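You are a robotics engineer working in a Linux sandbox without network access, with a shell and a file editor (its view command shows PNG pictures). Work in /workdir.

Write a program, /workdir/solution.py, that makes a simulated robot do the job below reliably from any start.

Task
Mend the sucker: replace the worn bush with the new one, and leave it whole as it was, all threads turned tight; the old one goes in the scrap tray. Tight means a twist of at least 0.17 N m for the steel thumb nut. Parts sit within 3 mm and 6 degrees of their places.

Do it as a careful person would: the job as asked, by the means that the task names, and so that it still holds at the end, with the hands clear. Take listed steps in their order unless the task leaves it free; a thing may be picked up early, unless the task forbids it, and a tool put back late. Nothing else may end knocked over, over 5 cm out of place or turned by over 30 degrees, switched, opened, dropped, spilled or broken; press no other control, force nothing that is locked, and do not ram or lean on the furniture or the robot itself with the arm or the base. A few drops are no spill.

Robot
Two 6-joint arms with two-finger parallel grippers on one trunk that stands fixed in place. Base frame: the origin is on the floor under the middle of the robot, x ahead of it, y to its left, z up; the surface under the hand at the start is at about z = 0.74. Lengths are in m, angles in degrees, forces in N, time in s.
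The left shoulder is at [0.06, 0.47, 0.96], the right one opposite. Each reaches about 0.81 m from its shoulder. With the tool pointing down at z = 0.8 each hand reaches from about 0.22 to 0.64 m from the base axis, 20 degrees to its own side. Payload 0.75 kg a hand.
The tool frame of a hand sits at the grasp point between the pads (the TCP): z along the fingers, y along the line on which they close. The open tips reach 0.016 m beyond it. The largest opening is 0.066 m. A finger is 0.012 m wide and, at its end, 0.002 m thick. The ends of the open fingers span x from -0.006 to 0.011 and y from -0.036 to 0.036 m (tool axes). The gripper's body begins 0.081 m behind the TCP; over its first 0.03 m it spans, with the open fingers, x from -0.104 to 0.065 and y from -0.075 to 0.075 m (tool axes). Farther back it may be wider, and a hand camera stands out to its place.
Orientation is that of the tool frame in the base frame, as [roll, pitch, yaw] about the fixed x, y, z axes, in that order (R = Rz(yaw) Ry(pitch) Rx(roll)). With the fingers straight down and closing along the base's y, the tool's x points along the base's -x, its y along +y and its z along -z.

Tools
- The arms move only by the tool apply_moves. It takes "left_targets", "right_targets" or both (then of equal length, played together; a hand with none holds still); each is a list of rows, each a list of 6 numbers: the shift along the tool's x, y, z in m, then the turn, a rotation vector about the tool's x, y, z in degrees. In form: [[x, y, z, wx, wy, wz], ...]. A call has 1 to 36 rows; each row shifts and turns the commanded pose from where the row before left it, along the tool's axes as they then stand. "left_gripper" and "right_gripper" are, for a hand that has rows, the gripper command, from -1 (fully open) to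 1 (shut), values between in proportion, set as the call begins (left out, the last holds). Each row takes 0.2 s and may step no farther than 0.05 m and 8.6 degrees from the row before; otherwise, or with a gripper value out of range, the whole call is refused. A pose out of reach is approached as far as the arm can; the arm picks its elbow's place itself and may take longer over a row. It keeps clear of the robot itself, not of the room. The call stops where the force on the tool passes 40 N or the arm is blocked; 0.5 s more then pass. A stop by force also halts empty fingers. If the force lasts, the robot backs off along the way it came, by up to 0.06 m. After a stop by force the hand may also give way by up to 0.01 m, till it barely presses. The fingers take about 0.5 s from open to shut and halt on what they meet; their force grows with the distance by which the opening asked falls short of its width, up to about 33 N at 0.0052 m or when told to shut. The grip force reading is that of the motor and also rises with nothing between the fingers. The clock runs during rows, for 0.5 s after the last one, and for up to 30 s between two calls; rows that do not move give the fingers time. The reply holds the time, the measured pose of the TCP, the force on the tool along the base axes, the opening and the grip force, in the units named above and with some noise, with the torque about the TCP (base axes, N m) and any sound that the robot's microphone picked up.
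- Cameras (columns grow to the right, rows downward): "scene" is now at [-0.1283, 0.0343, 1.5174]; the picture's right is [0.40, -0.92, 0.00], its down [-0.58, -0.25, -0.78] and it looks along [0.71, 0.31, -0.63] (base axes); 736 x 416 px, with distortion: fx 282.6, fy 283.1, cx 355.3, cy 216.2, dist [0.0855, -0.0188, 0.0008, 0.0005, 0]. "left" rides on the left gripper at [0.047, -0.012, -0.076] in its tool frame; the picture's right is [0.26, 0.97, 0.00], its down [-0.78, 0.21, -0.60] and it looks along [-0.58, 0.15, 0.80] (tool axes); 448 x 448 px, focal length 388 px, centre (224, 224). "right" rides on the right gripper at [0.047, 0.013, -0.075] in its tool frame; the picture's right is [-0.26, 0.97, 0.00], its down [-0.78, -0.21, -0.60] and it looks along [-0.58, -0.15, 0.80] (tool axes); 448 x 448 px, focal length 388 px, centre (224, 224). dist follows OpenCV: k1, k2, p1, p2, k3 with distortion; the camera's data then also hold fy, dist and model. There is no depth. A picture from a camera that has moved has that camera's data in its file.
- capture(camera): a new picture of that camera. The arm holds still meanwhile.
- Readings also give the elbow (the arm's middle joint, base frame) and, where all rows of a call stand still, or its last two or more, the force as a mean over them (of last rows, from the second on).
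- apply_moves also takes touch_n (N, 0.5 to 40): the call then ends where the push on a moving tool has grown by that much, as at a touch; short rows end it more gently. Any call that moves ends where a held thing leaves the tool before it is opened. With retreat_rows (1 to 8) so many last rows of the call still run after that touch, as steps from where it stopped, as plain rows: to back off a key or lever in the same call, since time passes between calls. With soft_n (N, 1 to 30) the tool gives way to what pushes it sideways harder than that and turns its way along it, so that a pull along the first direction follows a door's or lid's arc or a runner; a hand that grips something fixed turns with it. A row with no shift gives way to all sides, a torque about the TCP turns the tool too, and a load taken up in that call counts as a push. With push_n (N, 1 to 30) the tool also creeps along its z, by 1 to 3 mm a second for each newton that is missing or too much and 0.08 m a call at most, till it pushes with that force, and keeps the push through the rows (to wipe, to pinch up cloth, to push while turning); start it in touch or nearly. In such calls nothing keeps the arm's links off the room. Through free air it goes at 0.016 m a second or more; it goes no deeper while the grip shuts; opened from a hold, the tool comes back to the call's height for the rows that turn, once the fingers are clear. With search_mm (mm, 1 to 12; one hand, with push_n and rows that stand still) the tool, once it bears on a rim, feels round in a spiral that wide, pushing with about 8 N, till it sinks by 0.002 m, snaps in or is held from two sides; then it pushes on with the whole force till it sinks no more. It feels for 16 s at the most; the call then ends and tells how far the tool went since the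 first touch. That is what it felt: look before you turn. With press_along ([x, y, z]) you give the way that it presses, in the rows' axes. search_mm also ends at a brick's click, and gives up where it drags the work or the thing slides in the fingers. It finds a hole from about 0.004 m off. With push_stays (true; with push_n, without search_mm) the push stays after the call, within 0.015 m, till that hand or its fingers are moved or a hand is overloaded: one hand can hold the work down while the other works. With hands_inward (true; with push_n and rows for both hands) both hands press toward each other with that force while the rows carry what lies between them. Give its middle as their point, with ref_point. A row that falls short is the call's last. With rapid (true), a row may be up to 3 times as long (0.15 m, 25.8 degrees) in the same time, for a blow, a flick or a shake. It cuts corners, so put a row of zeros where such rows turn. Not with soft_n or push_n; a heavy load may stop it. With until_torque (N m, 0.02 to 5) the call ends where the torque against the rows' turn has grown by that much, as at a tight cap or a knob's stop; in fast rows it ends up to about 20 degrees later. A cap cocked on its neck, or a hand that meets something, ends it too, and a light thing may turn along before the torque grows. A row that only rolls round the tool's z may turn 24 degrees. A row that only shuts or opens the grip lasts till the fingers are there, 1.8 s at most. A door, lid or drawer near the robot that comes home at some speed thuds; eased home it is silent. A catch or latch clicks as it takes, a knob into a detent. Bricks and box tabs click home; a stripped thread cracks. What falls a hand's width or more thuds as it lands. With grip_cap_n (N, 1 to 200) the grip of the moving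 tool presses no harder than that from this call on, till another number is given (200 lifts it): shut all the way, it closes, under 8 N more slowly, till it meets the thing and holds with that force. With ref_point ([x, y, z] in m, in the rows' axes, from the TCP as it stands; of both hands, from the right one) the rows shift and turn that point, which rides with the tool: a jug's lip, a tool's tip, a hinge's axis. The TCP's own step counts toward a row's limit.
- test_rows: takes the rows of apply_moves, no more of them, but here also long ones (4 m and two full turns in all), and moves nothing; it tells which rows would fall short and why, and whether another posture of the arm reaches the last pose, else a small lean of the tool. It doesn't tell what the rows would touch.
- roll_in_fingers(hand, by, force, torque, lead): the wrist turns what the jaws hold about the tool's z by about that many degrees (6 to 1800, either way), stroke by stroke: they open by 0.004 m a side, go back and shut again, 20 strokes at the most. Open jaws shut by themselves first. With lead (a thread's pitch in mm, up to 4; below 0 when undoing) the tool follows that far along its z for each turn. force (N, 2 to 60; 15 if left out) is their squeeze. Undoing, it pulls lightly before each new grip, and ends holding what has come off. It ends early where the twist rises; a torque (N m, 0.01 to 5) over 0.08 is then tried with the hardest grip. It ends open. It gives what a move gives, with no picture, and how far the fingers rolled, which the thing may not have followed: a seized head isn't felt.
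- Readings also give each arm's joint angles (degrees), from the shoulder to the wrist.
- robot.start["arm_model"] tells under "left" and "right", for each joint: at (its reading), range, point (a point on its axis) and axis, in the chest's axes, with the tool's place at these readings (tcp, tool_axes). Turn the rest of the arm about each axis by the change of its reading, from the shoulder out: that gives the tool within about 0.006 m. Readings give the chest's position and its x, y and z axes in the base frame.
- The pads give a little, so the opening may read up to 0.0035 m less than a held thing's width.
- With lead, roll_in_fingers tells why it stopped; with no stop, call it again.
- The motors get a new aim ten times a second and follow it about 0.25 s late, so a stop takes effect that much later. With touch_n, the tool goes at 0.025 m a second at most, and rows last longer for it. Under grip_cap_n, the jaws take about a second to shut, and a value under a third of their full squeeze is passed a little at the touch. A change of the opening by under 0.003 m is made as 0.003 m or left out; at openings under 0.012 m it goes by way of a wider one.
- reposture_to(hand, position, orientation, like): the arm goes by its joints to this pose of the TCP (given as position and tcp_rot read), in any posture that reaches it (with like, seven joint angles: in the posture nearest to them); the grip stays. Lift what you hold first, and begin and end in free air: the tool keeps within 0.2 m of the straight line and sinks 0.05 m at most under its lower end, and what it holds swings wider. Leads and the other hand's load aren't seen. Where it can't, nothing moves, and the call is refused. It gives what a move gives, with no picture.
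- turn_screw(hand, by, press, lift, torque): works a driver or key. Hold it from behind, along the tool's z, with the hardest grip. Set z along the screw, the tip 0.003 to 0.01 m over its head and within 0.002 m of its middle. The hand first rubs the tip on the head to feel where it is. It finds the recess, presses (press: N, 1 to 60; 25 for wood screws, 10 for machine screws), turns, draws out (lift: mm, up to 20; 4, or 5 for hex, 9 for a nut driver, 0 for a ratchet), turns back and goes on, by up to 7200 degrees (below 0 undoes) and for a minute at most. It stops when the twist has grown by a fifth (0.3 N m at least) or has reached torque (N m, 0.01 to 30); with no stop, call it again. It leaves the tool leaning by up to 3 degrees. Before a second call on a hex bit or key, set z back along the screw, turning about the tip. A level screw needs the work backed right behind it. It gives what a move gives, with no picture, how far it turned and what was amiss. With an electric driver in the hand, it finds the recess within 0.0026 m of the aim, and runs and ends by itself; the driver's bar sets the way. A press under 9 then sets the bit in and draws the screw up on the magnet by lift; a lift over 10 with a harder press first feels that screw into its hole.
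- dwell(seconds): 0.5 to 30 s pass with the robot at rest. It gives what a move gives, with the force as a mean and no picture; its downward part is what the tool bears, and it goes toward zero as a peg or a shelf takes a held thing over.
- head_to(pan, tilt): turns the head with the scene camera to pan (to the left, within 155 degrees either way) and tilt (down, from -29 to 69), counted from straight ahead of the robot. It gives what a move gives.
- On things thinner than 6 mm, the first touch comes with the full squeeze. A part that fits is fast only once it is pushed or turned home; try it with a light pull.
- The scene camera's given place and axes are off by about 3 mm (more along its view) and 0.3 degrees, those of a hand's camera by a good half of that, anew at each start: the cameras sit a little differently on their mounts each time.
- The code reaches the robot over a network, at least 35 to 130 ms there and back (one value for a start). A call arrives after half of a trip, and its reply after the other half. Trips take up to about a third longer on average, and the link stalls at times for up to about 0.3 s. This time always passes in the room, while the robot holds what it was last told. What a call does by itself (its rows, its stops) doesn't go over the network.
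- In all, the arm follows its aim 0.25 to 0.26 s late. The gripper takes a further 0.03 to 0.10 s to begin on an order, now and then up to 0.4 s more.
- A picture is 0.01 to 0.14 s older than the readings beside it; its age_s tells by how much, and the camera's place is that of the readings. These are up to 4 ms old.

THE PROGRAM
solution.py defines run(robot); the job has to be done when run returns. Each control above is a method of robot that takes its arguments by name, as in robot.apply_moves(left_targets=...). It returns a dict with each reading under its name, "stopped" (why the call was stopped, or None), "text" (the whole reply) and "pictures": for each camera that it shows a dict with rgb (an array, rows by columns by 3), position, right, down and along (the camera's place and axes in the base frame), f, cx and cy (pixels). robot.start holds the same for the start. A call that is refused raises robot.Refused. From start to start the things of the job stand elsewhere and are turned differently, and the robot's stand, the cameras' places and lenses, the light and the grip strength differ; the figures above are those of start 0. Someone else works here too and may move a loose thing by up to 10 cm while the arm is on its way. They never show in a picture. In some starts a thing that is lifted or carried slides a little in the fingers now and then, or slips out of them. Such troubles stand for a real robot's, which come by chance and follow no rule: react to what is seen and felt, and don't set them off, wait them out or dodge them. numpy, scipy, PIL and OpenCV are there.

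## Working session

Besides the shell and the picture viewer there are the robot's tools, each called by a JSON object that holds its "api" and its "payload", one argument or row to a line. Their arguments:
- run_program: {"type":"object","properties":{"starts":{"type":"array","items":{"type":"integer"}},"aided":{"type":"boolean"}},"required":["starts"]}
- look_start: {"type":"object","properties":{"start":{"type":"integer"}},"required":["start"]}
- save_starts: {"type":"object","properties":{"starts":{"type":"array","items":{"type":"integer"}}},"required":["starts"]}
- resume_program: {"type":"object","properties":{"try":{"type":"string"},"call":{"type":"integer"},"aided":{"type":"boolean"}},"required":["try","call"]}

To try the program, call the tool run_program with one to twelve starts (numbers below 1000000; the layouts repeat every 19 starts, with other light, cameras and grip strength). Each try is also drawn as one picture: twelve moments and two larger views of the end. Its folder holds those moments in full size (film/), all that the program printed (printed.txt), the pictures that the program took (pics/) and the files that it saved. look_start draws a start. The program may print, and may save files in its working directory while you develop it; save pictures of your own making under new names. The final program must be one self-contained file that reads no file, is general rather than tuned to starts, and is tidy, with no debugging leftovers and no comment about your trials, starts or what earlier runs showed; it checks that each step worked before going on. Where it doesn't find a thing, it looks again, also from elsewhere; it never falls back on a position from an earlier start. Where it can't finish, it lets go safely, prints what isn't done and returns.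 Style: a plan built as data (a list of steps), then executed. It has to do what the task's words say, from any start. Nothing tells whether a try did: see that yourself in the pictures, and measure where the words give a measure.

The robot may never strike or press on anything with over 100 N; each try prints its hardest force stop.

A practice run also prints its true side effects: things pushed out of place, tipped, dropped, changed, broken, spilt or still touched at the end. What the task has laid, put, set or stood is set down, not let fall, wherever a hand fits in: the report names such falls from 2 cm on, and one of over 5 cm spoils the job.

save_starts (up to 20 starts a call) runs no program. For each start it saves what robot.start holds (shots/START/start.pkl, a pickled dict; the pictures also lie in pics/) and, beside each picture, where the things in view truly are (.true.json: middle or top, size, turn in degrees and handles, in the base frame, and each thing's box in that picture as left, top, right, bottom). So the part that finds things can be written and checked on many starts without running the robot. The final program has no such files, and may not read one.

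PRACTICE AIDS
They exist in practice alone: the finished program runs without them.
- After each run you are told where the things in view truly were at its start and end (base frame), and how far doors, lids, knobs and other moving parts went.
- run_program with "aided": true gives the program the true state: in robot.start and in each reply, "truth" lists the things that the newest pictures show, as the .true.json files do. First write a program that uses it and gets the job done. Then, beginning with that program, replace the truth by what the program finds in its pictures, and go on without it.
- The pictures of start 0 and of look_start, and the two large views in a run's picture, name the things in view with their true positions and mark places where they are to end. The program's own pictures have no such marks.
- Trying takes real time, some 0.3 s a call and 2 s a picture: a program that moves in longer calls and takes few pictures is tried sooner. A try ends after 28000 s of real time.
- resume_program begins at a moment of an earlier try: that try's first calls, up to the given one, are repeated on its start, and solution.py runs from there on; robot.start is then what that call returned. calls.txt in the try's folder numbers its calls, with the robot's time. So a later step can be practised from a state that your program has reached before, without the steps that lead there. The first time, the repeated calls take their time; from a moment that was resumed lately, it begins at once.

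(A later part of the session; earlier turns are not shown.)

```bash
cd /workdir && cat src/p3_arm.py src/p4_eyes.py
```

```text
# ---------------------------------------------------------------- the arm

JOINTS = [0, 1, 3, 4, 5, 6]
FULL_OPENING = 66.0
TRAVEL_HEIGHT = TABLE + 170
SINKING_LAG = np.radians([0, 0.2, 0.1, 0, 0, 0])
FRICTION = 8.5
LARGEST_LAG = np.radians([0.7, 11, 8, 1.3, 1.1, 2.5])
DEAD_ZONE = np.radians([0.04, 0.05, 0.08, 0.15, 0.12, 0.3])
STIFFNESS = 1000 * np.array([43, 265, 227, 10.6, 37, 8.5])
FREE_READING = {1: -8.5, -1: 5.0}
GEARING = {1: np.array([1, 2.2, 2.2, 1, 1, 1]), -1: np.ones(6)}
FORCE_LIMIT = 38.0
ASTRAY = 25.0
LOCAL_ERROR = spread_of([1.0] * 3, [0.3] * 3)
MOVE_ERROR = spread_of([0.3] * 3, [0.1] * 3)


class Chain:
    """The arm's kinematics, as its motors read."""

    def __init__(self, start, side):
        model = start["arm_model"][side]
        chest = pose(np.array(start["chest axes"]).T, 1000 * np.array(start["chest position"]))
        self.home = np.radians(model["at"])[JOINTS]
        self.limits = np.radians(model["range"])[JOINTS]
        self.points = apply(chest, 1000 * np.array(model["point"])[JOINTS])
        axes = np.array(model["axis"])[JOINTS] @ chest[:3, :3].T
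        self.axes = axes / np.linalg.norm(axes, axis=1)[:, None]
        self.tool = chest @ pose(Rotation.from_matrix(np.array(model["tool_axes"]).T).as_matrix(),
                                 1000 * np.array(model["tcp"]))
        self.shoulder = self.points[1]
        self.wrist = apply(inv(self.tool), self.points[4])
        self.length = np.linalg.norm(self.points[2] - self.shoulder) + np.linalg.norm(self.points[4] - self.points[2])

    def forward(self, angles):
        """The tool's pose and its Jacobian."""
        frame, axes, points = np.eye(4), [], []
        for axis, point, turn in zip(self.axes, self.points, angles - self.home):
            axes.append(frame[:3, :3] @ axis)
            points.append(apply(frame, point))
            frame = frame @ twist(np.r_[0, 0, 0, axis * turn], point)
        frame = frame @ self.tool
        return frame, np.vstack([np.cross(axes, frame[:3, 3] - points).T, np.transpose(axes)])

    def inverse(self, target, angles):
        scale = np.r_[1, 1, 1, 300, 300, 300]
        for _ in range(40):
            frame, jacobian = self.forward(angles)
            miss, jacobian = gap(target, frame) * scale, jacobian * scale[:, None]
            if np.abs(miss).max() < 0.005:
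                break
            step = np.linalg.solve(jacobian.T @ jacobian + np.eye(6), jacobian.T @ miss)
            angles = angles + step * min(1, 0.3 / np.abs(step).max())
        return angles

    def spare(self, tool):
        """By how much the wrist could go farther out before the arm is stretched."""
        arm = apply(tool, self.wrist) - self.shoulder
        distance = np.linalg.norm(arm)
        bend = max(np.radians(7), np.radians(11.5) - np.arcsin(arm[2] / distance))
        return self.length * np.cos(bend) - distance

    def within_reach(self, tool):
        """The pose itself, or the pose drawn in toward the shoulder till the arm reaches it."""
        inward = (self.shoulder - apply(tool, self.wrist)) * [1, 1, 0]
        for _ in range(4):
            tool = shift(*inward / np.linalg.norm(inward) * max(0, -self.spare(tool))) @ tool
        return tool


class Arm:
    """One arm. Poses given to it and told by it are true ones, as far as its camera has shown.

    The error of its readings is kept in a Kalman filter: an offset of each joint, a misplacement
    of the world about `anchor`, and a rest that holds only near the last picture.
    """

    def __init__(self, robot, side):
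        self.robot, self.side = robot, side
        self.chain = Chain(robot.start, side)
        self.sounds = ""
        self.take(robot.start)
        self.command, self.rows = self.read, 0
        self.opening, self.holding = FULL_OPENING, False
        self.anchor, self.last_seen = np.zeros(3), self.read
        self.error = np.zeros(18)
        self.spread = np.diag(np.r_[np.full(6, np.radians(2)), 6, 6, 3, np.radians([0.3, 0.3, 3]),
                                    np.sqrt(np.diag(LOCAL_ERROR))] ** 2)
        self.mount = inv(self.read) @ camera_pose(robot.start["pictures"][side])

    def take(self, reply):
        self.reply = reply
        self.sounds += str(reply.get("heard") or "")
        turn = Rotation.from_euler("xyz", reply[self.side + "_tcp_rot"], degrees=True)
        self.read = pose(turn.as_matrix(), 1000 * np.array(reply[self.side + "_position"]))
        self.angles = self.chain.inverse(self.read, np.radians(reply[self.side + "_joint angles"])[JOINTS])
        self.width = 1000 * reply[self.side + "_gripper_width"]

    # -- readings and truth

    def nearness(self, read):
        step = gap(read, self.last_seen)
        return np.exp(-(np.linalg.norm(step[:3]) + 150 * np.linalg.norm(step[3:])) / 200)

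    def sensitivity(self, read):
        """How the filter's state moves the tool at a read pose."""
        jacobian = self.chain.forward(self.chain.inverse(self.chain.within_reach(read), self.angles))[1]
        world = np.eye(6)
        world[:3, 3:] = -cross_matrix(read[:3, 3] - self.anchor)
        return np.hstack([jacobian, world, self.nearness(read) * np.eye(6)])

    @property
    def tool(self):
        return nudged(self.read, self.sensitivity(self.read) @ self.error)

    def reading_for(self, tool):
        read = tool
        for _ in range(2):
            read = nudged(tool, -self.sensitivity(read) @ self.error)
        return read

    def doubt(self):
        """Move the filter on to the present pose; gives the covariance of the tool's pose."""
        keep = np.r_[np.ones(12), np.full(6, self.nearness(self.read))]
        self.error, self.spread = self.error * keep, self.spread * np.outer(keep, keep)
        self.spread[12:, 12:] += (1 - keep[-1] ** 2) * LOCAL_ERROR + MOVE_ERROR
        self.last_seen = self.read
        h = self.sensitivity(self.read)
        return h @ self.spread @ h.T

    def learn(self, tool, information):
        """Take in a tool pose that was fitted with the filter's own prediction as its prior."""
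        h = self.sensitivity(self.read)
        prior = h @ self.spread @ h.T
        gain = self.spread @ h.T @ np.linalg.inv(prior)
        self.error = self.error + gain @ (gap(tool, self.read) - h @ self.error)
        self.spread = self.spread - gain @ (prior - np.linalg.inv(np.linalg.inv(prior) + information)) @ gain.T

    def shed_world_error(self):
        """Drop the level misplacement of the world; gives the motion that makes up for it."""
        level = self.error[6:12] * [1, 1, 0, 0, 0, 1]
        self.error[6:12] -= level
        return twist(-level, self.anchor)

    def look(self):
        view = View(self.robot.capture(camera=self.side)["pictures"][self.side])
        view.hide_fingers(inv(self.mount), self.width)
        view.camera = self.tool @ self.mount
        return view

    def find_mount(self):
        """Correct the camera's place on the hand by where it sees the open fingers."""
        view = View(self.robot.capture(camera=self.side)["pictures"][self.side])
        found = view.fit([([finger_outline(self.width)], np.eye(4))], inv(self.mount),
                         spread_of([2, 2, 2], [0.05] * 3), (0, 0, 10), reach=24, swing=True)
        if found.score > 0.6:
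            self.mount = inv(found.frame)
        return found.score > 0.6

    # -- moving

    def send(self, commands, opening=None, **options):
        """Play command poses, one a row; an early stop leaves the command where the hand is."""
        for first in range(0, len(commands), 36):
            rows = []
            for command in commands[first:first + 36]:
                step = inv(self.command) @ command
                rows.append([*(step[:3, 3] / 1000).tolist(), *np.degrees(logm(step[:3, :3])).tolist()])
                self.command, self.rows = command, self.rows + 1
            if opening is not None:
                self.opening = float(np.clip(opening, 0, FULL_OPENING))
                options[self.side + "_gripper"] = 1 - 2 * self.opening / FULL_OPENING
            self.take(self.robot.apply_moves(**{self.side + "_targets": rows}, **options))
            stopped = self.reply["stopped"]
            if stopped or "push_n" in options or "out of reach" in self.reply["text"]:
                self.relax()
            if self.holding and (self.width < 1 or "left the tool" in str(stopped)):
                self.holding = False
                raise Slip("the part has left the fingers")
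            if stopped:
                return False
        return True

    def relax(self):
        """Take the strain out of all joints. This also makes the command a known one again."""
        self.command, self.rows = self.chain.within_reach(self.chain.forward(self.angles - self.sag)[0]), 0
        turn = Rotation.from_matrix(self.command[:3, :3]).as_euler("xyz", degrees=True)
        try:
            self.take(self.robot.reposture_to(hand=self.side, position=(self.command[:3, 3] / 1000).tolist(),
                                              orientation=turn.tolist(), like=self.reply[self.side + "_joint angles"]))
        except self.robot.Refused:
            self.command = self.read

    def refresh(self):
        """Keep the small errors of many rows from adding up in the command."""
        if self.rows > 50:
            self.relax()

    def press(self, force, rows=6, **options):
        """Let the arm press straight down by itself."""
        self.send([self.command] * rows, push_n=force, press_along=(-UP @ self.tool[:3, :3]).tolist(), **options)

    def straight(self, start, end, stride):
        step = gap(end, start)
        n = int(np.ceil(max(np.linalg.norm(step[:3]) / stride, np.degrees(np.linalg.norm(step[3:])) / 7, 0.1)))
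        return [self.chain.within_reach(nudged(start, step * (k + 1) / n)) for k in range(n)]

    def command_for(self, tool):
        read = self.chain.within_reach(self.reading_for(tool))
        return self.chain.forward(self.chain.inverse(read, self.angles) - SINKING_LAG)[0]

    def move(self, tool, stride=15, **options):
        """Go straight to a pose, to within what the joints' friction leaves."""
        return self.send(self.straight(self.command, self.command_for(tool), stride), **options)

    def move_by(self, x=0.0, y=0.0, z=0.0, stride=10, **options):
        return self.send(self.straight(self.command, shift(x, y, z) @ self.command, stride), **options)

    def travel(self, tool, height=TRAVEL_HEIGHT, **options):
        """Go up, across above everything, and down to a pose."""
        self.refresh()
        end = self.command_for(tool)
        lift = height - (self.tool[2, 3] - self.read[2, 3])
        tops = [shift(z=max(0, lift - c[2, 3])) @ c for c in (self.command, end)]
        rows = self.straight(self.command, tops[0], 20)
        tops = [self.chain.within_reach(top) for top in tops]
        a, b = (self.chain.inverse(top, self.angles) for top in tops)
        b[5] = wrap(b[5], 2 * np.pi)
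        step = gap(tops[1], tops[0])
        n = 1 + int(max(np.linalg.norm(step[:3]) / 25, np.degrees(np.abs(b - a).max()) / 4,
                        np.degrees(np.linalg.norm(step[3:])) / 5))
        for k in range(1, n + 1):
            row = self.chain.forward(a + (b - a) * k / n)[0]
            rows.append(self.chain.within_reach(shift(z=max(0, lift - row[2, 3])) @ row))
        rows += self.straight(shift(z=tops[1][2, 3] - end[2, 3]) @ end, end, 15)
        if not self.send(rows, **options):
            raise Trouble(f"the {self.side} hand was stopped on its way")

    def grip(self, opening, rows=3, **options):
        self.send([self.command] * rows, opening, **options)

    def miss(self, tool, point):
        """How far a point that rides with the tool is from where the pose would put it."""
        return apply(tool, point) - apply(self.tool, point)

    def bearing(self, point=PADS):
        """The joint offsets with which the hand pulls a point straight up with one newton."""
        frame, jacobian = self.chain.forward(self.angles)
        return jacobian.T @ np.r_[UP, np.cross(frame[:3, :3] @ point, UP)] / STIFFNESS

    @property
    def sag(self):
        """How far the joints hang behind their aims when their friction bears nothing."""
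        reach = np.linalg.norm(self.read[:2, 3] - self.chain.shoulder[:2])
        return np.radians([0, 0.0024 * reach, 0.4, 0, 0, 0])

    def aims(self):
        return self.chain.inverse(self.command, self.angles)

    def effort(self):
        """The upward pull, in newtons, that the shoulder spends on its friction and on the work."""
        return (self.aims() + self.sag - self.angles)[1] / self.bearing()[1]

    def twisting(self):
        """The clockwise twist, in N m, that the wrist spends on its friction and on the work."""
        by_lag = np.radians(yaw_of(inv(self.read) @ self.command)) * STIFFNESS[5] / 1000
        return (by_lag - self.read[:3, 2] @ self.reply[self.side + "_torque"]) / 2

    def angles_for(self, tool):
        return self.chain.inverse(self.chain.within_reach(self.reading_for(tool)), self.angles)

    def drive(self, aims, rows=1, wait=0, **options):
        """Take the command to these joint angles, after so many rows of standing still."""
        start = self.aims()
        rows = max(rows, int(np.ceil(np.max(np.degrees(np.abs(aims - start)) / [2, 2, 3, 4, 4, 8]))))
        path = [self.chain.forward(start + (aims - start) * (k + 1) / rows)[0] for k in range(rows)]
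        return self.send([self.command] * wait + path, **options)

    def roll(self, degrees, rise=0.0, wait=0, **options):
        """Roll the hand; positive is clockwise as seen from above."""
        n = int(np.ceil(abs(degrees) / 23))
        rows = [shift(z=rise * k / n) @ self.command @ yawed(degrees * k / n) for k in range(1, n + 1)]
        return self.send([self.command] * wait + rows, **options)

    def roll_to(self, tool, opening):
        """Set the fingers, then roll to a pose near by, with no strain in the joints."""
        self.refresh()
        end = self.chain.forward(self.angles_for(tool) - self.sag)[0]
        degrees = yaw_of(inv(self.command) @ end)
        n = int(np.ceil(abs(degrees) / 23))
        rolls = [end @ yawed(degrees * (k / n - 1)) for k in range(1, n + 1)]
        return self.send([self.command] + self.straight(self.command, end @ yawed(-degrees), 5) + rolls, opening)

    def held_back(self, aims):
        """Aims with the weak joints kept near where they are, so that nothing is forced sideways."""
        return np.clip(aims, self.angles - self.sag - LARGEST_LAG, self.angles - self.sag + LARGEST_LAG)

    def settle(self, tool, point=PADS, level=1.8, tries=5):
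        """Work a point of the hand onto the upright through its place in a pose.

        The fine work is left to the two wrist joints, each pushed on a little till it slips.
        """
        for _ in range(tries):
            miss = self.miss(tool, point)
            if not level < np.hypot(*miss[:2]) < ASTRAY:
                break
            aims = self.aims()
            if np.hypot(*miss[:2]) > 5:
                aims += 0.8 * (self.angles_for(shift(z=-miss[2]) @ tool) - self.angles)
            else:
                jacobian = self.chain.forward(self.angles)[1][:2, 3:5]
                need = np.linalg.solve(jacobian, miss[:2])
                wanted = np.abs(need) * np.linalg.norm(jacobian, axis=0) > 0.65 * level
                aims[3:5] += wanted * np.sign(need) * np.maximum(0.7 * np.abs(need), np.radians(0.12))
            self.drive(self.held_back(aims))

    def creep(self, tool, point=PADS, force=5.0, stride=3.0, wiggle=0.0, near=0.6):
        """Work straight up or down to a pose with at most this force beyond the arm's friction.

        Gives the distance that is left. A wiggle of the wrist keeps a sliding part from jamming.
        """
        self.refresh()
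        way = 1 if self.miss(tool, point)[2] > 0 else -1
        aims = self.aims() + way * max(0, FRICTION - 3.5 - way * self.effort()) * self.bearing(point)
        progress, turned, idle = stride, 0.0, 0
        for _ in range(int(2 * abs(self.miss(tool, point)[2]) / stride + force) + 20):
            left = way * self.miss(tool, point)[2]
            if np.hypot(*self.miss(tool, point)[:2]) > ASTRAY:
                raise Trouble(f"the {self.side} hand has been forced off its way")
            if left <= near or idle >= 2:
                break
            here = shift(z=-way * left) @ tool
            step = min(stride, 0.5 + 0.7 * left)
            rest = self.angles_for(here)
            ahead = self.angles_for(shift(z=way * step) @ here) - rest
            share = np.clip(progress / step, 0, 1)
            reading = self.reply[self.side + "_ft_force"]
            load = min(way * (FREE_READING[way] - reading[2]), (way * self.effort() - FRICTION - 1.5) / GEARING[way][1])
            room = min(force - load, FORCE_LIMIT - np.linalg.norm(reading))
            astray = rest - self.angles
            astray[5] += turned
            aims += 0.6 * (share if load > 2 else 1) * astray * (np.abs(astray) > DEAD_ZONE)
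            push = way * GEARING[way] * min(1.1 * step * (1 - share), room)
            aims = self.held_back(aims) + ahead * share + push * self.bearing(point)
            swing = -np.radians(wiggle) * (np.sign(turned) or 1) - turned
            aims[5], turned = aims[5] + swing, turned + swing
            if not self.drive(aims, 1 + int(step / 3.1)):
                break
            progress = left - way * self.miss(tool, point)[2]
            idle = idle + 1 if room < 1 and progress < 0.3 else 0
        if turned:
            self.roll(np.degrees(turned))
        return way * self.miss(tool, point)[2]


# ---------------------------------------------------------------- what is where

ON_BENCH = spread_of([4, 4, 3], [1.2, 1.2, 6])
ON_PIN = spread_of([2, 2, 2], [2, 2, 1])
IN_FINGERS = spread_of([2, 1, 2], [3, 5, 2])
ARM_LENGTH = 760.0
PISTON_PLAY = spread_of([0.4, 0.4, 2], [2.5, 2.5, 1])


def upright(frame):
    return yawed(yaw_of(frame), frame[:3, 3])


def bearing_of(point, origin):
    return np.degrees(np.arctan2(point[1] - origin[1], point[0] - origin[0]))


class Bench:
    """The robot's knowledge of the bench, and the looking that keeps it true."""

    def __init__(self, robot):
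        self.robot = robot
        self.arms = {side: Arm(robot, side) for side in ("left", "right")}
        self.arm, self.helper = self.arms.values()
        self.fitter = self.arm
        self.parts = make_parts()
        self.piston = self.parts["piston"]
        self.sucker = self.tray = self.room = None
        self.decoys = []
        self.held, self.hold, self.heading, self.lean = None, None, 0.0, 0

    def seat_of(self, part, rise=0.0):
        return self.sucker @ shift(z=rise) @ part.seat

    def rise_of(self, part):
        return part.place[2, 3] - self.seat_of(part)[2, 3]

    def known_parts(self, but=None):
        if self.held:
            self.held.place = self.arm.tool @ self.hold
        return [part for part in self.parts.values() if part.place is not None and part is not but]

    def obstacles(self, but=None):
        things = [(BODY_BULK, self.sucker)] + [(part.bulk, part.place) for part in self.known_parts(but)]
        return things + ([] if self.tray is None else [(TRAY_BULK, self.tray)])

    def solids(self, view, but=None):
        """All that may hide a part, in the camera's frame."""
        things = [(BODY, self.sucker)] + [(part.shapes, part.place) for part in self.known_parts(but)]
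        return [(shapes, inv(view.camera) @ place) for shapes, place in things]

    def sight(self, rough=False):
        """Take a picture, and correct the arm's readings by the sucker if it shows."""
        arm = self.arm
        doubt = arm.doubt()
        view = arm.look()
        parts = self.known_parts()
        group = [(BODY, np.eye(4))] + [(p.shapes, inv(self.sucker) @ p.place) for p in parts if p.firm]
        loose = [(p.shapes, inv(view.camera) @ p.place) for p in parts if not p.firm]
        axes = np.kron(np.eye(2), self.sucker[:3, :3])
        found = view.fit(group, inv(view.camera) @ self.sucker, axes.T @ doubt @ axes,
                         apply(inv(self.sucker), arm.tool[:3, 3]), loose, 80 if rough else 10, rough)
        view.anchored = found.score > 0.3 and found.count > 100 or found.score > 0.6 and found.count > 40 and not rough
        if view.anchored:
            arm.learn(self.sucker @ inv(found.frame) @ inv(arm.mount), axes @ found.information @ axes.T)
            view.camera = arm.tool @ arm.mount
        if self.held:
            self.see_held(view)
        return view

    def best_fit(self, part, view, places, spread, about, reach=0):
        """The best fit of a part near any of the places, if it shows there."""
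        solids = self.solids(view, part)
        fits = [view.fit([(part.shapes, np.eye(4))], inv(view.camera) @ place, spread, about, solids, reach)
                for place in places]
        for found in sorted(fits, key=lambda fit: -fit.merit):
            if found.score > 0.35 and not view.lacks(apply(found.frame, part.face()), part.colour, solids):
                return found
        return None

    def see_held(self, view):
        """Find how the held part sits in the fingers."""
        part = self.held
        found = self.best_fit(part, view, [self.arm.tool @ self.hold], IN_FINGERS, part.grip, 16)
        if found:
            self.hold = self.arm.mount @ found.frame
            self.lean = np.degrees(np.arctan2(self.hold[2, 0], -self.hold[2, 2]))
        part.place = self.arm.tool @ self.hold

    def locate(self, part, view):
        """Find a part on its pin or near its last known place on the bench."""
        if part is self.piston:
            places = [part.place] + [self.seat_of(part, rise) for rise in (0, 4, 8, 12)]
            found = self.best_fit(part, view, places, PISTON_PLAY, UP * 10)
        elif part.mounted:
            places = [part.place] + [self.seat_of(part, rise) for rise in (0, 3, 6, 9)]
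            found = self.best_fit(part, view, places, ON_PIN, part.middle)
            found = found or self.best_fit(part, view, places[1:], ON_PIN, part.middle, 16)
        else:
            found = self.best_fit(part, view, [upright(part.place)], ON_BENCH, part.middle, 24)
        if found:
            part.place = view.camera @ found.frame
        return found is not None

    def floor_at(self, point, but):
        """The height of what a part would lie on at a point: the sucker's plate, its body or the bench."""
        plate = self.parts["plate"]
        blocks = [(block, self.sucker) for block in BODY[:3]] + [(PLATE, plate.place)] * (plate is not but)
        return max([TABLE] + [place[2, 3] + block.high[2] for block, place in blocks
                              if (np.abs(apply(inv(place), point)) < block.high)[:2].all()])

    def may_lie_at(self, point):
        """Whether a point is in reach, and on the bare bench, at the sucker or in the tray."""
        near = [(self.sucker, 140)] + ([] if self.tray is None else [(self.tray, 75)])
        if np.linalg.norm((point - self.arm.chain.shoulder)[:2]) > ARM_LENGTH:
            return False
        return (any(np.linalg.norm((point - place[:3, 3])[:2]) < radius for place, radius in near)
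                or self.room[::3, ::3][np.linalg.norm(Scene.GRID[::3, ::3] - point[:2], axis=2) < 30].any())

    def likely_places(self, part, view, radius):
        """The places on the bench or the sucker at which a part's edges match the picture best."""
        shoulder, found = self.arm.chain.shoulder, []
        points = [point for point in view.ground_points(TABLE + part.height / 2, 48) if self.may_lie_at(point)]
        points += [apply(self.sucker, np.array([x, y, 0])) for x in (-75, -25, 25, 75) for y in (-8, 8)]
        for point in points:
            if np.linalg.norm((point - part.place[:3, 3])[:2]) > radius:
                continue
            floor = self.floor_at(point, part)
            for turn in [0] if part.round else range(-90, 90, 12):
                place = yawed(bearing_of(point, shoulder) + turn, [*point[:2], floor])
                frame = inv(view.camera) @ place
                edges = view.edges([(part.shapes, np.eye(4))], frame)
                if len(edges) > 30:
                    merit, by = view.best_shift(edges[::1 + len(edges) // 150], frame, 26)
                    pixel = view.project(apply(frame, part.middle)) + by
                    place[:2, 3] = view.ground_at(pixel, floor + part.height / 2)[:2]
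                    found.append((merit, place))
        taken = [thing for thing in self.obstacles(part) if thing[0] is not TRAY_BULK] + self.decoys
        found.sort(key=lambda pair: -pair[0])
        return [place for _, place in found if distance_to(apply(place, part.middle[None]), taken)[0] > 3
                and abs(self.floor_at(place[:3, 3], part) - place[2, 3]) < 1][:8]

    def scan(self, part, view, radius=np.inf):
        """Search a picture for a part that stands or lies within a radius of its supposed place."""
        options, way = [], (part.tilt, part.crowded)
        for trial in part.tilts:
            part.lay(trial)
            found = self.best_fit(part, view, self.likely_places(part, view, radius), ON_BENCH, part.middle)
            if found and found.score > 0.4 and found.least > 0.28 and found.count > 60:
                options.append(((found.score + found.least) * found.count ** 0.8, trial, view.camera @ found.frame))
        if options:
            _, tilt, part.place = max(options, key=lambda option: option[0])
            way, part.mounted = way if tilt == way[0] else (tilt,), False
        part.lay(*way)
        return bool(options)

    def look_at(self, point, distance, turn=0, rough=False):
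        """Look at a point from so far, turned by so much from the arm's own bearing."""
        arm = self.arm
        for lean in (0, 10, 20, 30):
            tool = yawed(bearing_of(point, arm.chain.shoulder) + turn) @ pose(leaning(lean))
            tool[:3, 3] = point - apply(tool @ arm.mount, np.array([0, -0.15, 1]) * distance)
            tool[2, 3] = max(tool[2, 3], TRAVEL_HEIGHT)
            if arm.chain.spare(tool) > 0:
                break
        arm.travel(tool, **({} if self.held else {"opening": FULL_OPENING}))
        return self.sight(rough)

    def views_round(self, point):
        """Pictures of the bench at a point, and then farther and farther round it."""
        for turn in (0, 50, -50):
            yield self.look_at(point, 260, turn)
        for turn in (0, 60):
            for x, y in ((90, 0), (0, 150), (-130, 0), (0, -150), (-130, 150), (-130, -150), (-250, 60), (0, 280)):
                if 250 < np.linalg.norm((point + [x, y, 0] - self.arm.chain.shoulder)[:2]):
                    yield self.look_at(point + [x, y, 0], 280, turn)

    def search(self, part, *views):
        """Look for a part all round where it was last known to be, in the given pictures first."""
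        if part.doubtful:
            self.decoys.append((DECOY_BULK, part.place))
        else:
            part.last_known = part.place
        for view in itertools.chain(views, self.views_round(np.r_[part.last_known[:2, 3], TABLE])):
            if part.mounted and self.locate(part, view) or self.scan(part, view):
                part.lost, part.doubtful = False, not part.mounted
                return
        raise Trouble(f"the {part.name} is nowhere to be seen")

    def scene(self):
        return Scene(self.robot.capture(camera="scene")["pictures"]["scene"])

    def calibrate(self):
        """Find the error of the working arm's readings by looking at the sucker from two sides."""
        arm = self.arm
        arm.anchor = self.sucker[:3, 3]
        target = arm.anchor + UP * 60
        seen = [self.look_at(target, 280, 0, rough=True).anchored]
        arm.find_mount()
        seen += [self.look_at(target, 210, turn, rough=True).anchored for turn in (-40, 20)]
        return sum(seen) >= 2
```

```bash
cd /workdir && cat src/p5_hands.py
```

```text
# ---------------------------------------------------------------- handling the parts

NUT_OPENING, LIGHT_GRIP = 33.0, 21.2
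HARDEST, TIGHT, TIGHT_ENOUGH, LOOSE = 0.32, 0.25, 0.2, 0.11
LEAN_BACK, LEAN_AHEAD = -35, 40


def leans_from(least):
    return np.arange(least, LEAN_AHEAD, 3)


class Hands(Bench):
    """Taking, carrying, fitting and turning parts."""

    def tool_for(self, place, heading, hold=None):
        """The tool's pose with the held part level at a place."""
        return yawed(heading, place[:3, 3]) @ inv(self.hold if hold is None else hold)

    def clearance(self, part, tools):
        """How near the open hand comes to anything but a part, in each of the poses."""
        points = hand_points(part.opening, self.arm.mount[:3, 3])
        near = [thing for thing in self.obstacles(part) if 0 < distance_to(apply(tools[0], PADS[None]), [thing])[0] < 150]
        return distance_to(np.vstack([apply(tool, points) for tool in tools]), near).reshape(len(tools), -1).min(1)

    def stance(self, part, place, leans=leans_from(0), at_seat=False):
        return self.best_stance(part, place, leans, at_seat)[1:]

    def best_stance(self, part, place, leans, at_seat, blocked=()):
        """The cost, heading and lean of the best way to have a part at a place; earlier leans are preferred.

        A well bent arm is the steadier, so the hand leans out to spare the arm some of its reach.
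        Headings at which the hand has been blocked are shunned.
        """
        arm = self.arm
        radial = bearing_of(place[:3, 3], arm.chain.shoulder)
        easiest, headings = radial, radial + np.arange(-150, 151, 7.5)
        if not part.round and not (self.held and not at_seat):
            headings = radial + wrap(yaw_of(place) + np.array([0] if part.tilt else [0, 180]) - radial)
        elif at_seat and part.swing < 90:
            middle = self.middle_heading(place)
            headings = middle + np.arange(-part.swing, part.swing + 1, 5)
            easiest = middle if part.form is NUT else radial
        rise, ease = (max(0, part.pin + 10 - part.seat[2, 3]), 35) if at_seat else (15, 20)
        sample = self.tool_for(place, radial, part.hold(0))
        error = arm.reading_for(sample) @ inv(sample)
        options = []
        for lean in leans:
            tools = [self.tool_for(place, heading, part.hold(lean)) for heading in headings]
            clears = np.full(len(tools), np.inf) if at_seat else self.clearance(part, tools)
            for heading, tool, clear in zip(headings, tools, clears):
                spare = min(arm.chain.spare(error @ shift(z=up) @ tool) for up in (0, rise))
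                cost = abs(lean - leans[0]) + 0.05 * abs(heading - easiest)
                cost += 0.2 * max(0, abs(heading - radial) - 90) + 10 * max(0, abs(heading - radial) - 150)
                cost += 4 * max(0, 12 - clear) + 6 * max(0, 4 - clear) + 0.6 * max(0, ease - spare) + 3 * max(0, 12 - spare)
                cost += 25 * sum(abs(heading - other) < 6 for other in blocked)
                options.append((cost + 1.2 * max(0, lean - 12) * (at_seat and part.form is NUT), heading, lean))
        return min(options)

    def middle_heading(self, place):
        """The way along the sucker's x axis that is nearer to the arm's own bearing."""
        radial = bearing_of(place[:3, 3], self.arm.chain.shoulder)
        return radial + wrap(yaw_of(self.sucker) - radial, 180)

    def way_to_take(self, part, least_lean, blocked):
        """The stance for taking a part: a fallen one so that it can be turned up, a crowded one as there is room."""
        leans = np.arange(LEAN_BACK, LEAN_AHEAD + 1, 5)[::np.sign(part.tilt)] if part.tilt else leans_from(least_lean)
        ways = (0, 1, -1) if part.form is PLATE else (0, 1) if part.form is BUSH or part.tilt % 180 else (0,)
        options = []
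        for crowded in (0,) if part.mounted else ways:
            part.lay(part.tilt, crowded)
            shunned = [heading for way, heading in blocked if way == crowded]
            cost, heading, lean = self.best_stance(part, part.place, leans_from(0) if crowded else leans, part.mounted, shunned)
            options.append((cost + (35 if part.tilt else 15) * abs(crowded), crowded, heading, lean))
        _, crowded, heading, lean = min(options)
        part.lay(part.tilt, crowded)
        return heading, lean

    def reach_for(self, part, least_lean=0):
        """Put the open fingers round a part."""
        arm, blocked = self.arm, []
        for _ in range(8):
            heading, lean = self.way_to_take(part, least_lean, blocked)
            hold, planned, way = part.hold(lean), part.place, (part.tilt, part.crowded)
            above = max(30, part.height - part.grip[2] + 18, part.pin - part.seat[2, 3] if part.mounted else 0)
            arm.travel(shift(z=above) @ self.grasp(part, heading, hold), opening=part.opening)
            view = self.sight()
            if not (self.scan(part, view, 35) if part.doubtful else self.locate(part, view)):
                self.search(part, *[] if part.mounted else [view])
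                continue
            step = gap(part.place, planned)
            if (part.tilt, part.crowded) != way or np.hypot(*step[:2]) > 12 or part.tilt % 180 and abs(step[5]) > 0.5:
                continue
            part.doubtful = False
            miss = arm.miss(shift(z=7) @ self.grasp(part, heading, hold), PADS)
            aside = shift(*miss[:2], -4) @ arm.command
            arm.send(arm.straight(arm.command, aside, 15) + arm.straight(aside, shift(*miss) @ arm.command, 8))
            if self.locate(part, self.sight()):
                tool = self.grasp(part, heading, hold)
                if arm.creep(tool, force=3, near=1) < 2.5:
                    arm.settle(tool)
                    self.hold, self.heading, self.lean = hold, heading, lean
                    return
                blocked.append((part.crowded, heading))
                arm.relax()
        raise Trouble(f"the fingers could not be put round the {part.name}")

    def grasp(self, part, heading, hold):
        """The tool's pose for taking a part where it is now."""
        if not part.round:
            heading += wrap(yaw_of(part.place) - heading, 180)
        return self.tool_for(shift(*apply(part.place, UP * part.grip[2]) - UP * part.grip[2]), heading, hold)

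    def shut_on(self, part):
        """Take hold of a part."""
        arm = self.arm
        arm.grip(0)
        if not part.waist - 4.5 < arm.width < part.width + (4 if part.crowded else 1.5):
            arm.grip(part.opening)
            part.doubtful = not part.mounted
            raise Trouble(f"the fingers missed the {part.name}")
        arm.relax()
        self.hold = shift(*(inv(arm.tool) @ part.place)[:3, 3] * [1, 0, 1]) @ pose(self.hold[:3, :3])
        self.held, arm.holding, part.firm = part, True, False

    def release(self):
        """Count the held part as standing by itself from now on."""
        self.arm.relax()
        self.held.place, self.held, self.arm.holding = self.arm.tool @ self.hold, None, False

    def let_go(self, above=30):
        """Open the fingers and draw them up."""
        opening = self.held.opening
        self.release()
        self.arm.grip(opening)
        self.arm.move_by(z=above, stride=8)

    def pick_up(self, part, least_lean=0):
        self.reach_for(part, least_lean)
        self.shut_on(part)
        if not part.mounted:
            self.arm.move_by(z=25, stride=8)
        elif not self.draw_off(part):
            raise Trouble(f"the {part.name} does not come off")

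    def draw_off(self, part, pulls=3):
        """Lift the held part off its pin; if it does not come, leave it as it was."""
        arm, start = self.arm, self.arm.tool
        top = TABLE + part.pin
        if part.pin == PISTON_TOP:
            top = max(top + 9, apply(self.piston.place, UP * self.piston.height)[2])
        end = shift(z=top + 4 - part.place[2, 3]) @ start
        part.mounted = all(arm.creep(end, force=part.force, stride=4, wiggle=part.wiggle, near=2) > 4 for _ in range(pulls))
        if part.mounted:
            arm.creep(start, force=1, near=1.5)
        return not part.mounted

    def fetch(self, part, least_lean, most_lean=LEAN_AHEAD):
        """Have a part upright in the fingers, with their lean within bounds."""
        for _ in range(8):
            if self.held is not part:
                self.pick_up(part, least_lean)
            self.sight()
            if not part.tilt and not part.crowded and least_lean - 5 < self.lean <= most_lean:
                return
            self.park()
        raise Trouble(f"the {part.name} cannot be taken the right way")

    def free_spot(self, part, near, arms):
        """The bare place nearest to a point where the arms can easily set down or take a part."""
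        cells, room = Scene.GRID[::3, ::3].reshape(-1, 2), self.room[::3, ::3].ravel()
        points = np.c_[cells, np.full(len(cells), TABLE)]
        clear = np.minimum(room, distance_to(points, self.obstacles(part)))
        cost = np.linalg.norm(cells - near[:2], axis=1) + 20 * np.maximum(0, part.radius + 42 - clear)
        cost += 20 * np.maximum(0, 125 - np.linalg.norm(cells - self.sucker[:2, 3], axis=1))
        for arm in arms:
            cost += 5 * np.maximum(0, np.abs(np.linalg.norm(cells - arm.chain.shoulder[:2], axis=1) - 440) - 120)
        return shift(*points[cost.argmin()])

    def set_down(self, place, play=4, ground=plain):
        """Stand the held part at a place, by feel."""
        arm, part = self.arm, self.held
        heading, _ = self.stance(part, place, [self.lean])
        arm.travel(shift(z=6 + play) @ self.tool_for(place, heading))
        view = self.sight()
        if view.lacks(apply(inv(view.camera) @ place, circle(0, 0, part.radius + 8)[:, :3]), ground, self.solids(view)):
            raise Trouble(f"the place for the {part.name} is not as it was")
        depth = part.place[2, 3] - place[2, 3] + play
        if arm.creep(shift(z=-depth) @ arm.tool, self.hold[:3, 3], force=3, stride=4) > 2 * play + 4:
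            raise Trouble(f"something is in the way of the {part.name}")
        self.let_go()
        part.place = shift(z=place[2, 3] - part.place[2, 3]) @ upright(part.place)

    def turn_over(self, part):
        """Take the fallen part in the fingers as turned toward upright, by as much as the hand can lean."""
        turn = np.clip(part.tilt, LEAN_BACK - self.lean, LEAN_AHEAD - self.lean)
        if abs(turn) > 50 and not part.crowded:
            lying = self.hold @ part.rest
            part.lay(part.tilt - turn)
            self.hold, self.lean = lying @ inv(part.rest), self.lean + turn

    def park(self):
        """Put the held part on the bench, between the sucker and the robot."""
        part, fallen = self.held, bool(self.held.tilt)
        self.turn_over(part)
        toward = yawed(bearing_of(self.arm.chain.shoulder, self.sucker[:3, 3]), self.sucker[:3, 3])
        self.set_down(self.free_spot(part, apply(toward, np.array([215 if fallen else 125, 0, 0])), [self.arm]))
        part.lay(min(part.tilts, key=lambda tilt: abs(tilt - part.tilt)))
        view = self.sight()
        if not (self.scan(part, view, 35) if fallen else self.locate(part, view)):
            self.search(part, view)

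    def pin_of(self, part, view):
        """The top of the pin that a part goes over, as a place."""
        if part.pin == PISTON_TOP:
            self.locate(self.piston, view)
            return self.piston.place @ shift(z=self.piston.height)
        return self.seat_of(part, part.pin - part.seat[2, 3])

    def depth_of(self, part, pin):
        """How far a part is down its pin at least."""
        return min(pin[2, 3], TABLE + part.pin + 1) - part.place[2, 3]

    def thread_on(self, part, depth):
        """Bring the held part down over its pin; where it bears on the pin's top, feel for the hole."""
        arm = self.arm
        for k in range(5):
            pin = self.pin_of(part, self.sight())
            if part.place[2, 3] > pin[2, 3] + 7:
                arm.creep(self.tool_for(shift(z=4) @ pin, self.heading), self.hold[:3, 3], force=2, near=1.5)
                pin = self.pin_of(part, self.sight())
            if self.depth_of(part, pin) < -1:
                arm.settle(self.tool_for(pin, self.heading), self.hold[:3, 3], level=1.2)
            down = shift(*pin[:2, 3], part.place[2, 3] + self.depth_of(part, pin) - depth - 2)
            arm.creep(self.tool_for(down, self.heading), self.hold[:3, 3], force=1.5, stride=2)
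            pin = self.pin_of(part, self.sight())
            if k and self.depth_of(part, pin) < depth - 2 and np.hypot(*gap(part.place, pin)[:2]) < 4.5:
                arm.press(6, search_mm=5)
                pin = self.pin_of(part, self.sight())
            if self.depth_of(part, pin) > depth - 2 and np.hypot(*gap(part.place, pin)[:2]) < 6:
                part.mounted = part.form is not NUT or self.takes_thread(part)
                if part.mounted:
                    return
            arm.relax()
            arm.move_by(z=25 + pin[2, 3] - part.place[2, 3], stride=6)
            self.sight()
            if self.lean < self.stance(part, self.seat_of(part), at_seat=True)[1] - 6:
                break
            arm.move(self.tool_for(shift(z=14) @ pin, self.heading), stride=5)
        raise Trouble(f"the {part.name} does not go onto its pin")

    def takes_thread(self, nut):
        """Give the held nut a first turn, and try with a light pull whether it is fast."""
        self.arm.roll(self.sweep(nut))
        self.arm.creep(shift(z=7) @ self.arm.tool, force=2.5, stride=2.5, near=1.5)
        self.sight()
        return self.rise_of(nut) < THREAD_LENGTH + 4

    def push_home(self, part):
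        """Work the held part down its pin into its seat."""
        arm = self.arm
        for k in range(9):
            aside = yawed(137 * k) @ shift(0.7 * np.sqrt(k))
            seat = shift(*aside[:3, 3]) @ self.seat_of(part, -2)
            force, before = part.force * min(1, (k + 1) / 4), arm.tool[2, 3]
            arm.creep(self.tool_for(seat, self.heading), self.hold[:3, 3], force=force, wiggle=part.wiggle)
            self.sight()
            stuck = k > 2 and arm.tool[2, 3] > before - 1
            if self.rise_of(part) < (5 if stuck else 1.2):
                return
            arm.relax()
        raise Trouble(f"the {part.name} does not go home")

    def press_on(self, part, force):
        """Press on the middle of a part on its pin with the shut fingertips."""
        arm = self.arm
        heading, lean = self.stance(part, part.place, at_seat=True)
        hold = inv(pose(leaning(lean), UP * part.form.mouth - leaning(lean) @ TIPS))
        arm.travel(shift(z=30) @ self.tool_for(part.place, heading, hold), opening=part.opening)
        if not self.locate(part, self.sight()):
            part.lost = True
            raise Trouble(f"the {part.name} is not on its pin")
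        tool = self.tool_for(shift(*apply(part.place, UP * part.form.mouth) - UP * part.form.mouth), heading, hold)
        arm.grip(0)
        arm.creep(shift(z=9) @ tool, TIPS, force=2, near=2)
        arm.settle(tool, TIPS, level=1.2)
        arm.creep(shift(z=-3) @ tool, TIPS, force=4)
        arm.press(force, 15)
        arm.move_by(z=35, stride=8)
        arm.grip(part.opening)

    def carry_to_pin(self, part):
        """Fetch a part and hold it over its pin."""
        seat = self.seat_of(part)
        lean = self.stance(part.standing(), seat, at_seat=True)[1]
        self.fetch(part, lean, lean + 10)
        self.heading = self.stance(part, seat, [self.lean], at_seat=True)[0]
        top = PISTON_TOP + self.rise_of(self.piston) if part.pin == PISTON_TOP or not part.round else part.pin
        self.arm.travel(self.tool_for(self.seat_of(part, top + 14 - part.seat[2, 3]), self.heading))

    def sweep(self, nut):
        """How far the hand may roll either way at a nut without meeting the piston."""
        return min(45, 65 - abs(self.heading - self.middle_heading(nut.place)))

    def steady(self, nut, roll):
        """Have the open hand round a nut, rolled by so much and without strain."""
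        arm = self.arm
        tool = self.tool_for(self.seat_of(nut, self.rise_of(nut)), self.heading, nut.hold(self.lean)) @ yawed(roll)
        arm.roll_to(tool, NUT_OPENING)
        for _ in range(3):
            miss = arm.miss(tool, PADS)
            level = -2.5 < miss[2] < 3 + min(1.5, self.rise_of(nut))
            if level and np.hypot(*miss[:2]) < 3:
                return
            if not level:
                arm.creep(tool, force=2, stride=2, near=2)
            arm.settle(tool, tries=4)
            arm.relax()

    def stroke(self, nut, start, end, opening):
        """Turn a nut by one roll of the wrist; gives how far the hand rose meanwhile."""
        self.steady(nut, start)
        height, rise = self.arm.tool[2, 3], self.rise_of(nut) - THREAD_PITCH * (end - start) / 360
        self.arm.roll(end - start, wait=2, opening=opening)
        if self.arm.width < nut.width - 4.5 or np.hypot(*(apply(self.arm.tool, PADS) - nut.place[:3, 3])[:2]) > 9:
            raise Trouble(f"the fingers have come off the {nut.name}")
        nut.place = self.seat_of(nut, np.clip(rise, 0, THREAD_LENGTH))
        return self.arm.tool[2, 3] - height

    def strokes_for(self, nut, length):
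        return int(np.ceil(max(0, length) / THREAD_PITCH * 180 / self.sweep(nut)))

    def wrench(self, nut, way):
        """Turn a nut on (1) or off (-1) in small steps with the hardest grip; gives the highest twist that it took.

        A leaning hand strains against the stud more with each step, and that share is not counted.
        """
        arm = self.arm
        self.steady(nut, -25 * way)
        arm.roll(8 * way)
        free, highest = arm.twisting(), 0.0
        arm.grip(0)
        for k in range(9):
            arm.roll(3.5 * way)
            twist = way * (arm.twisting() - free)
            highest = max(highest, twist - 0.018 * k)
            if twist >= HARDEST:
                break
        arm.grip(NUT_OPENING)
        return highest

    def ease(self, nut):
        """Turn a stuck nut off with the fingertips pressing the plate down."""
        arm = self.arm
        self.steady(nut, 20)
        arm.creep(shift(z=-10) @ arm.tool, force=8)
        arm.grip(0)
        arm.send([arm.command @ yawed(-3 * k) for k in range(1, 11)])
        arm.relax()
        arm.grip(NUT_OPENING)

    def reach_nut(self, nut):
        """Put the open fingers round a nut on its stud."""
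        known = self.rise_of(nut)
        self.reach_for(nut)
        if not nut.mounted:
            raise Trouble(f"the {nut.name} is not on its stud")
        nut.place = self.seat_of(nut, np.clip(known if nut.firm else self.rise_of(nut), 0, THREAD_LENGTH))

    def run_down(self, nut, strokes):
        """Turn a nut on by so many strokes with a light grip, and then on till it is tight."""
        sweep, twists = self.sweep(nut), []
        for _ in range(8):
            for _ in range(strokes):
                self.stroke(nut, -sweep, sweep, LIGHT_GRIP)
            twists.append(self.wrench(nut, 1))
            if twists[-1] >= TIGHT or sum(twist >= TIGHT_ENOUGH for twist in twists) >= 2:
                self.arm.move_by(z=30, stride=8)
                return self.check_seat(nut)
            strokes = 3 * (twists[-1] < LOOSE)
        raise Trouble(f"the {nut.name} does not get tight")

    def seated(self, part, view):
        return self.locate(part, view) and self.rise_of(part) < (2 if part.form in (BUSH, PLATE) else 3)

    def check_seat(self, part):
        """Look whether a part is home, from where the hand is or else from the front."""
        if not (self.seated(part, self.sight()) or self.seated(part, self.look_at(part.place[:3, 3], 150))):
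            raise Trouble(f"the {part.name} is not in its seat")
        part.place, part.firm = self.seat_of(part), part.form in (BUSH, PLATE, NUT)
```

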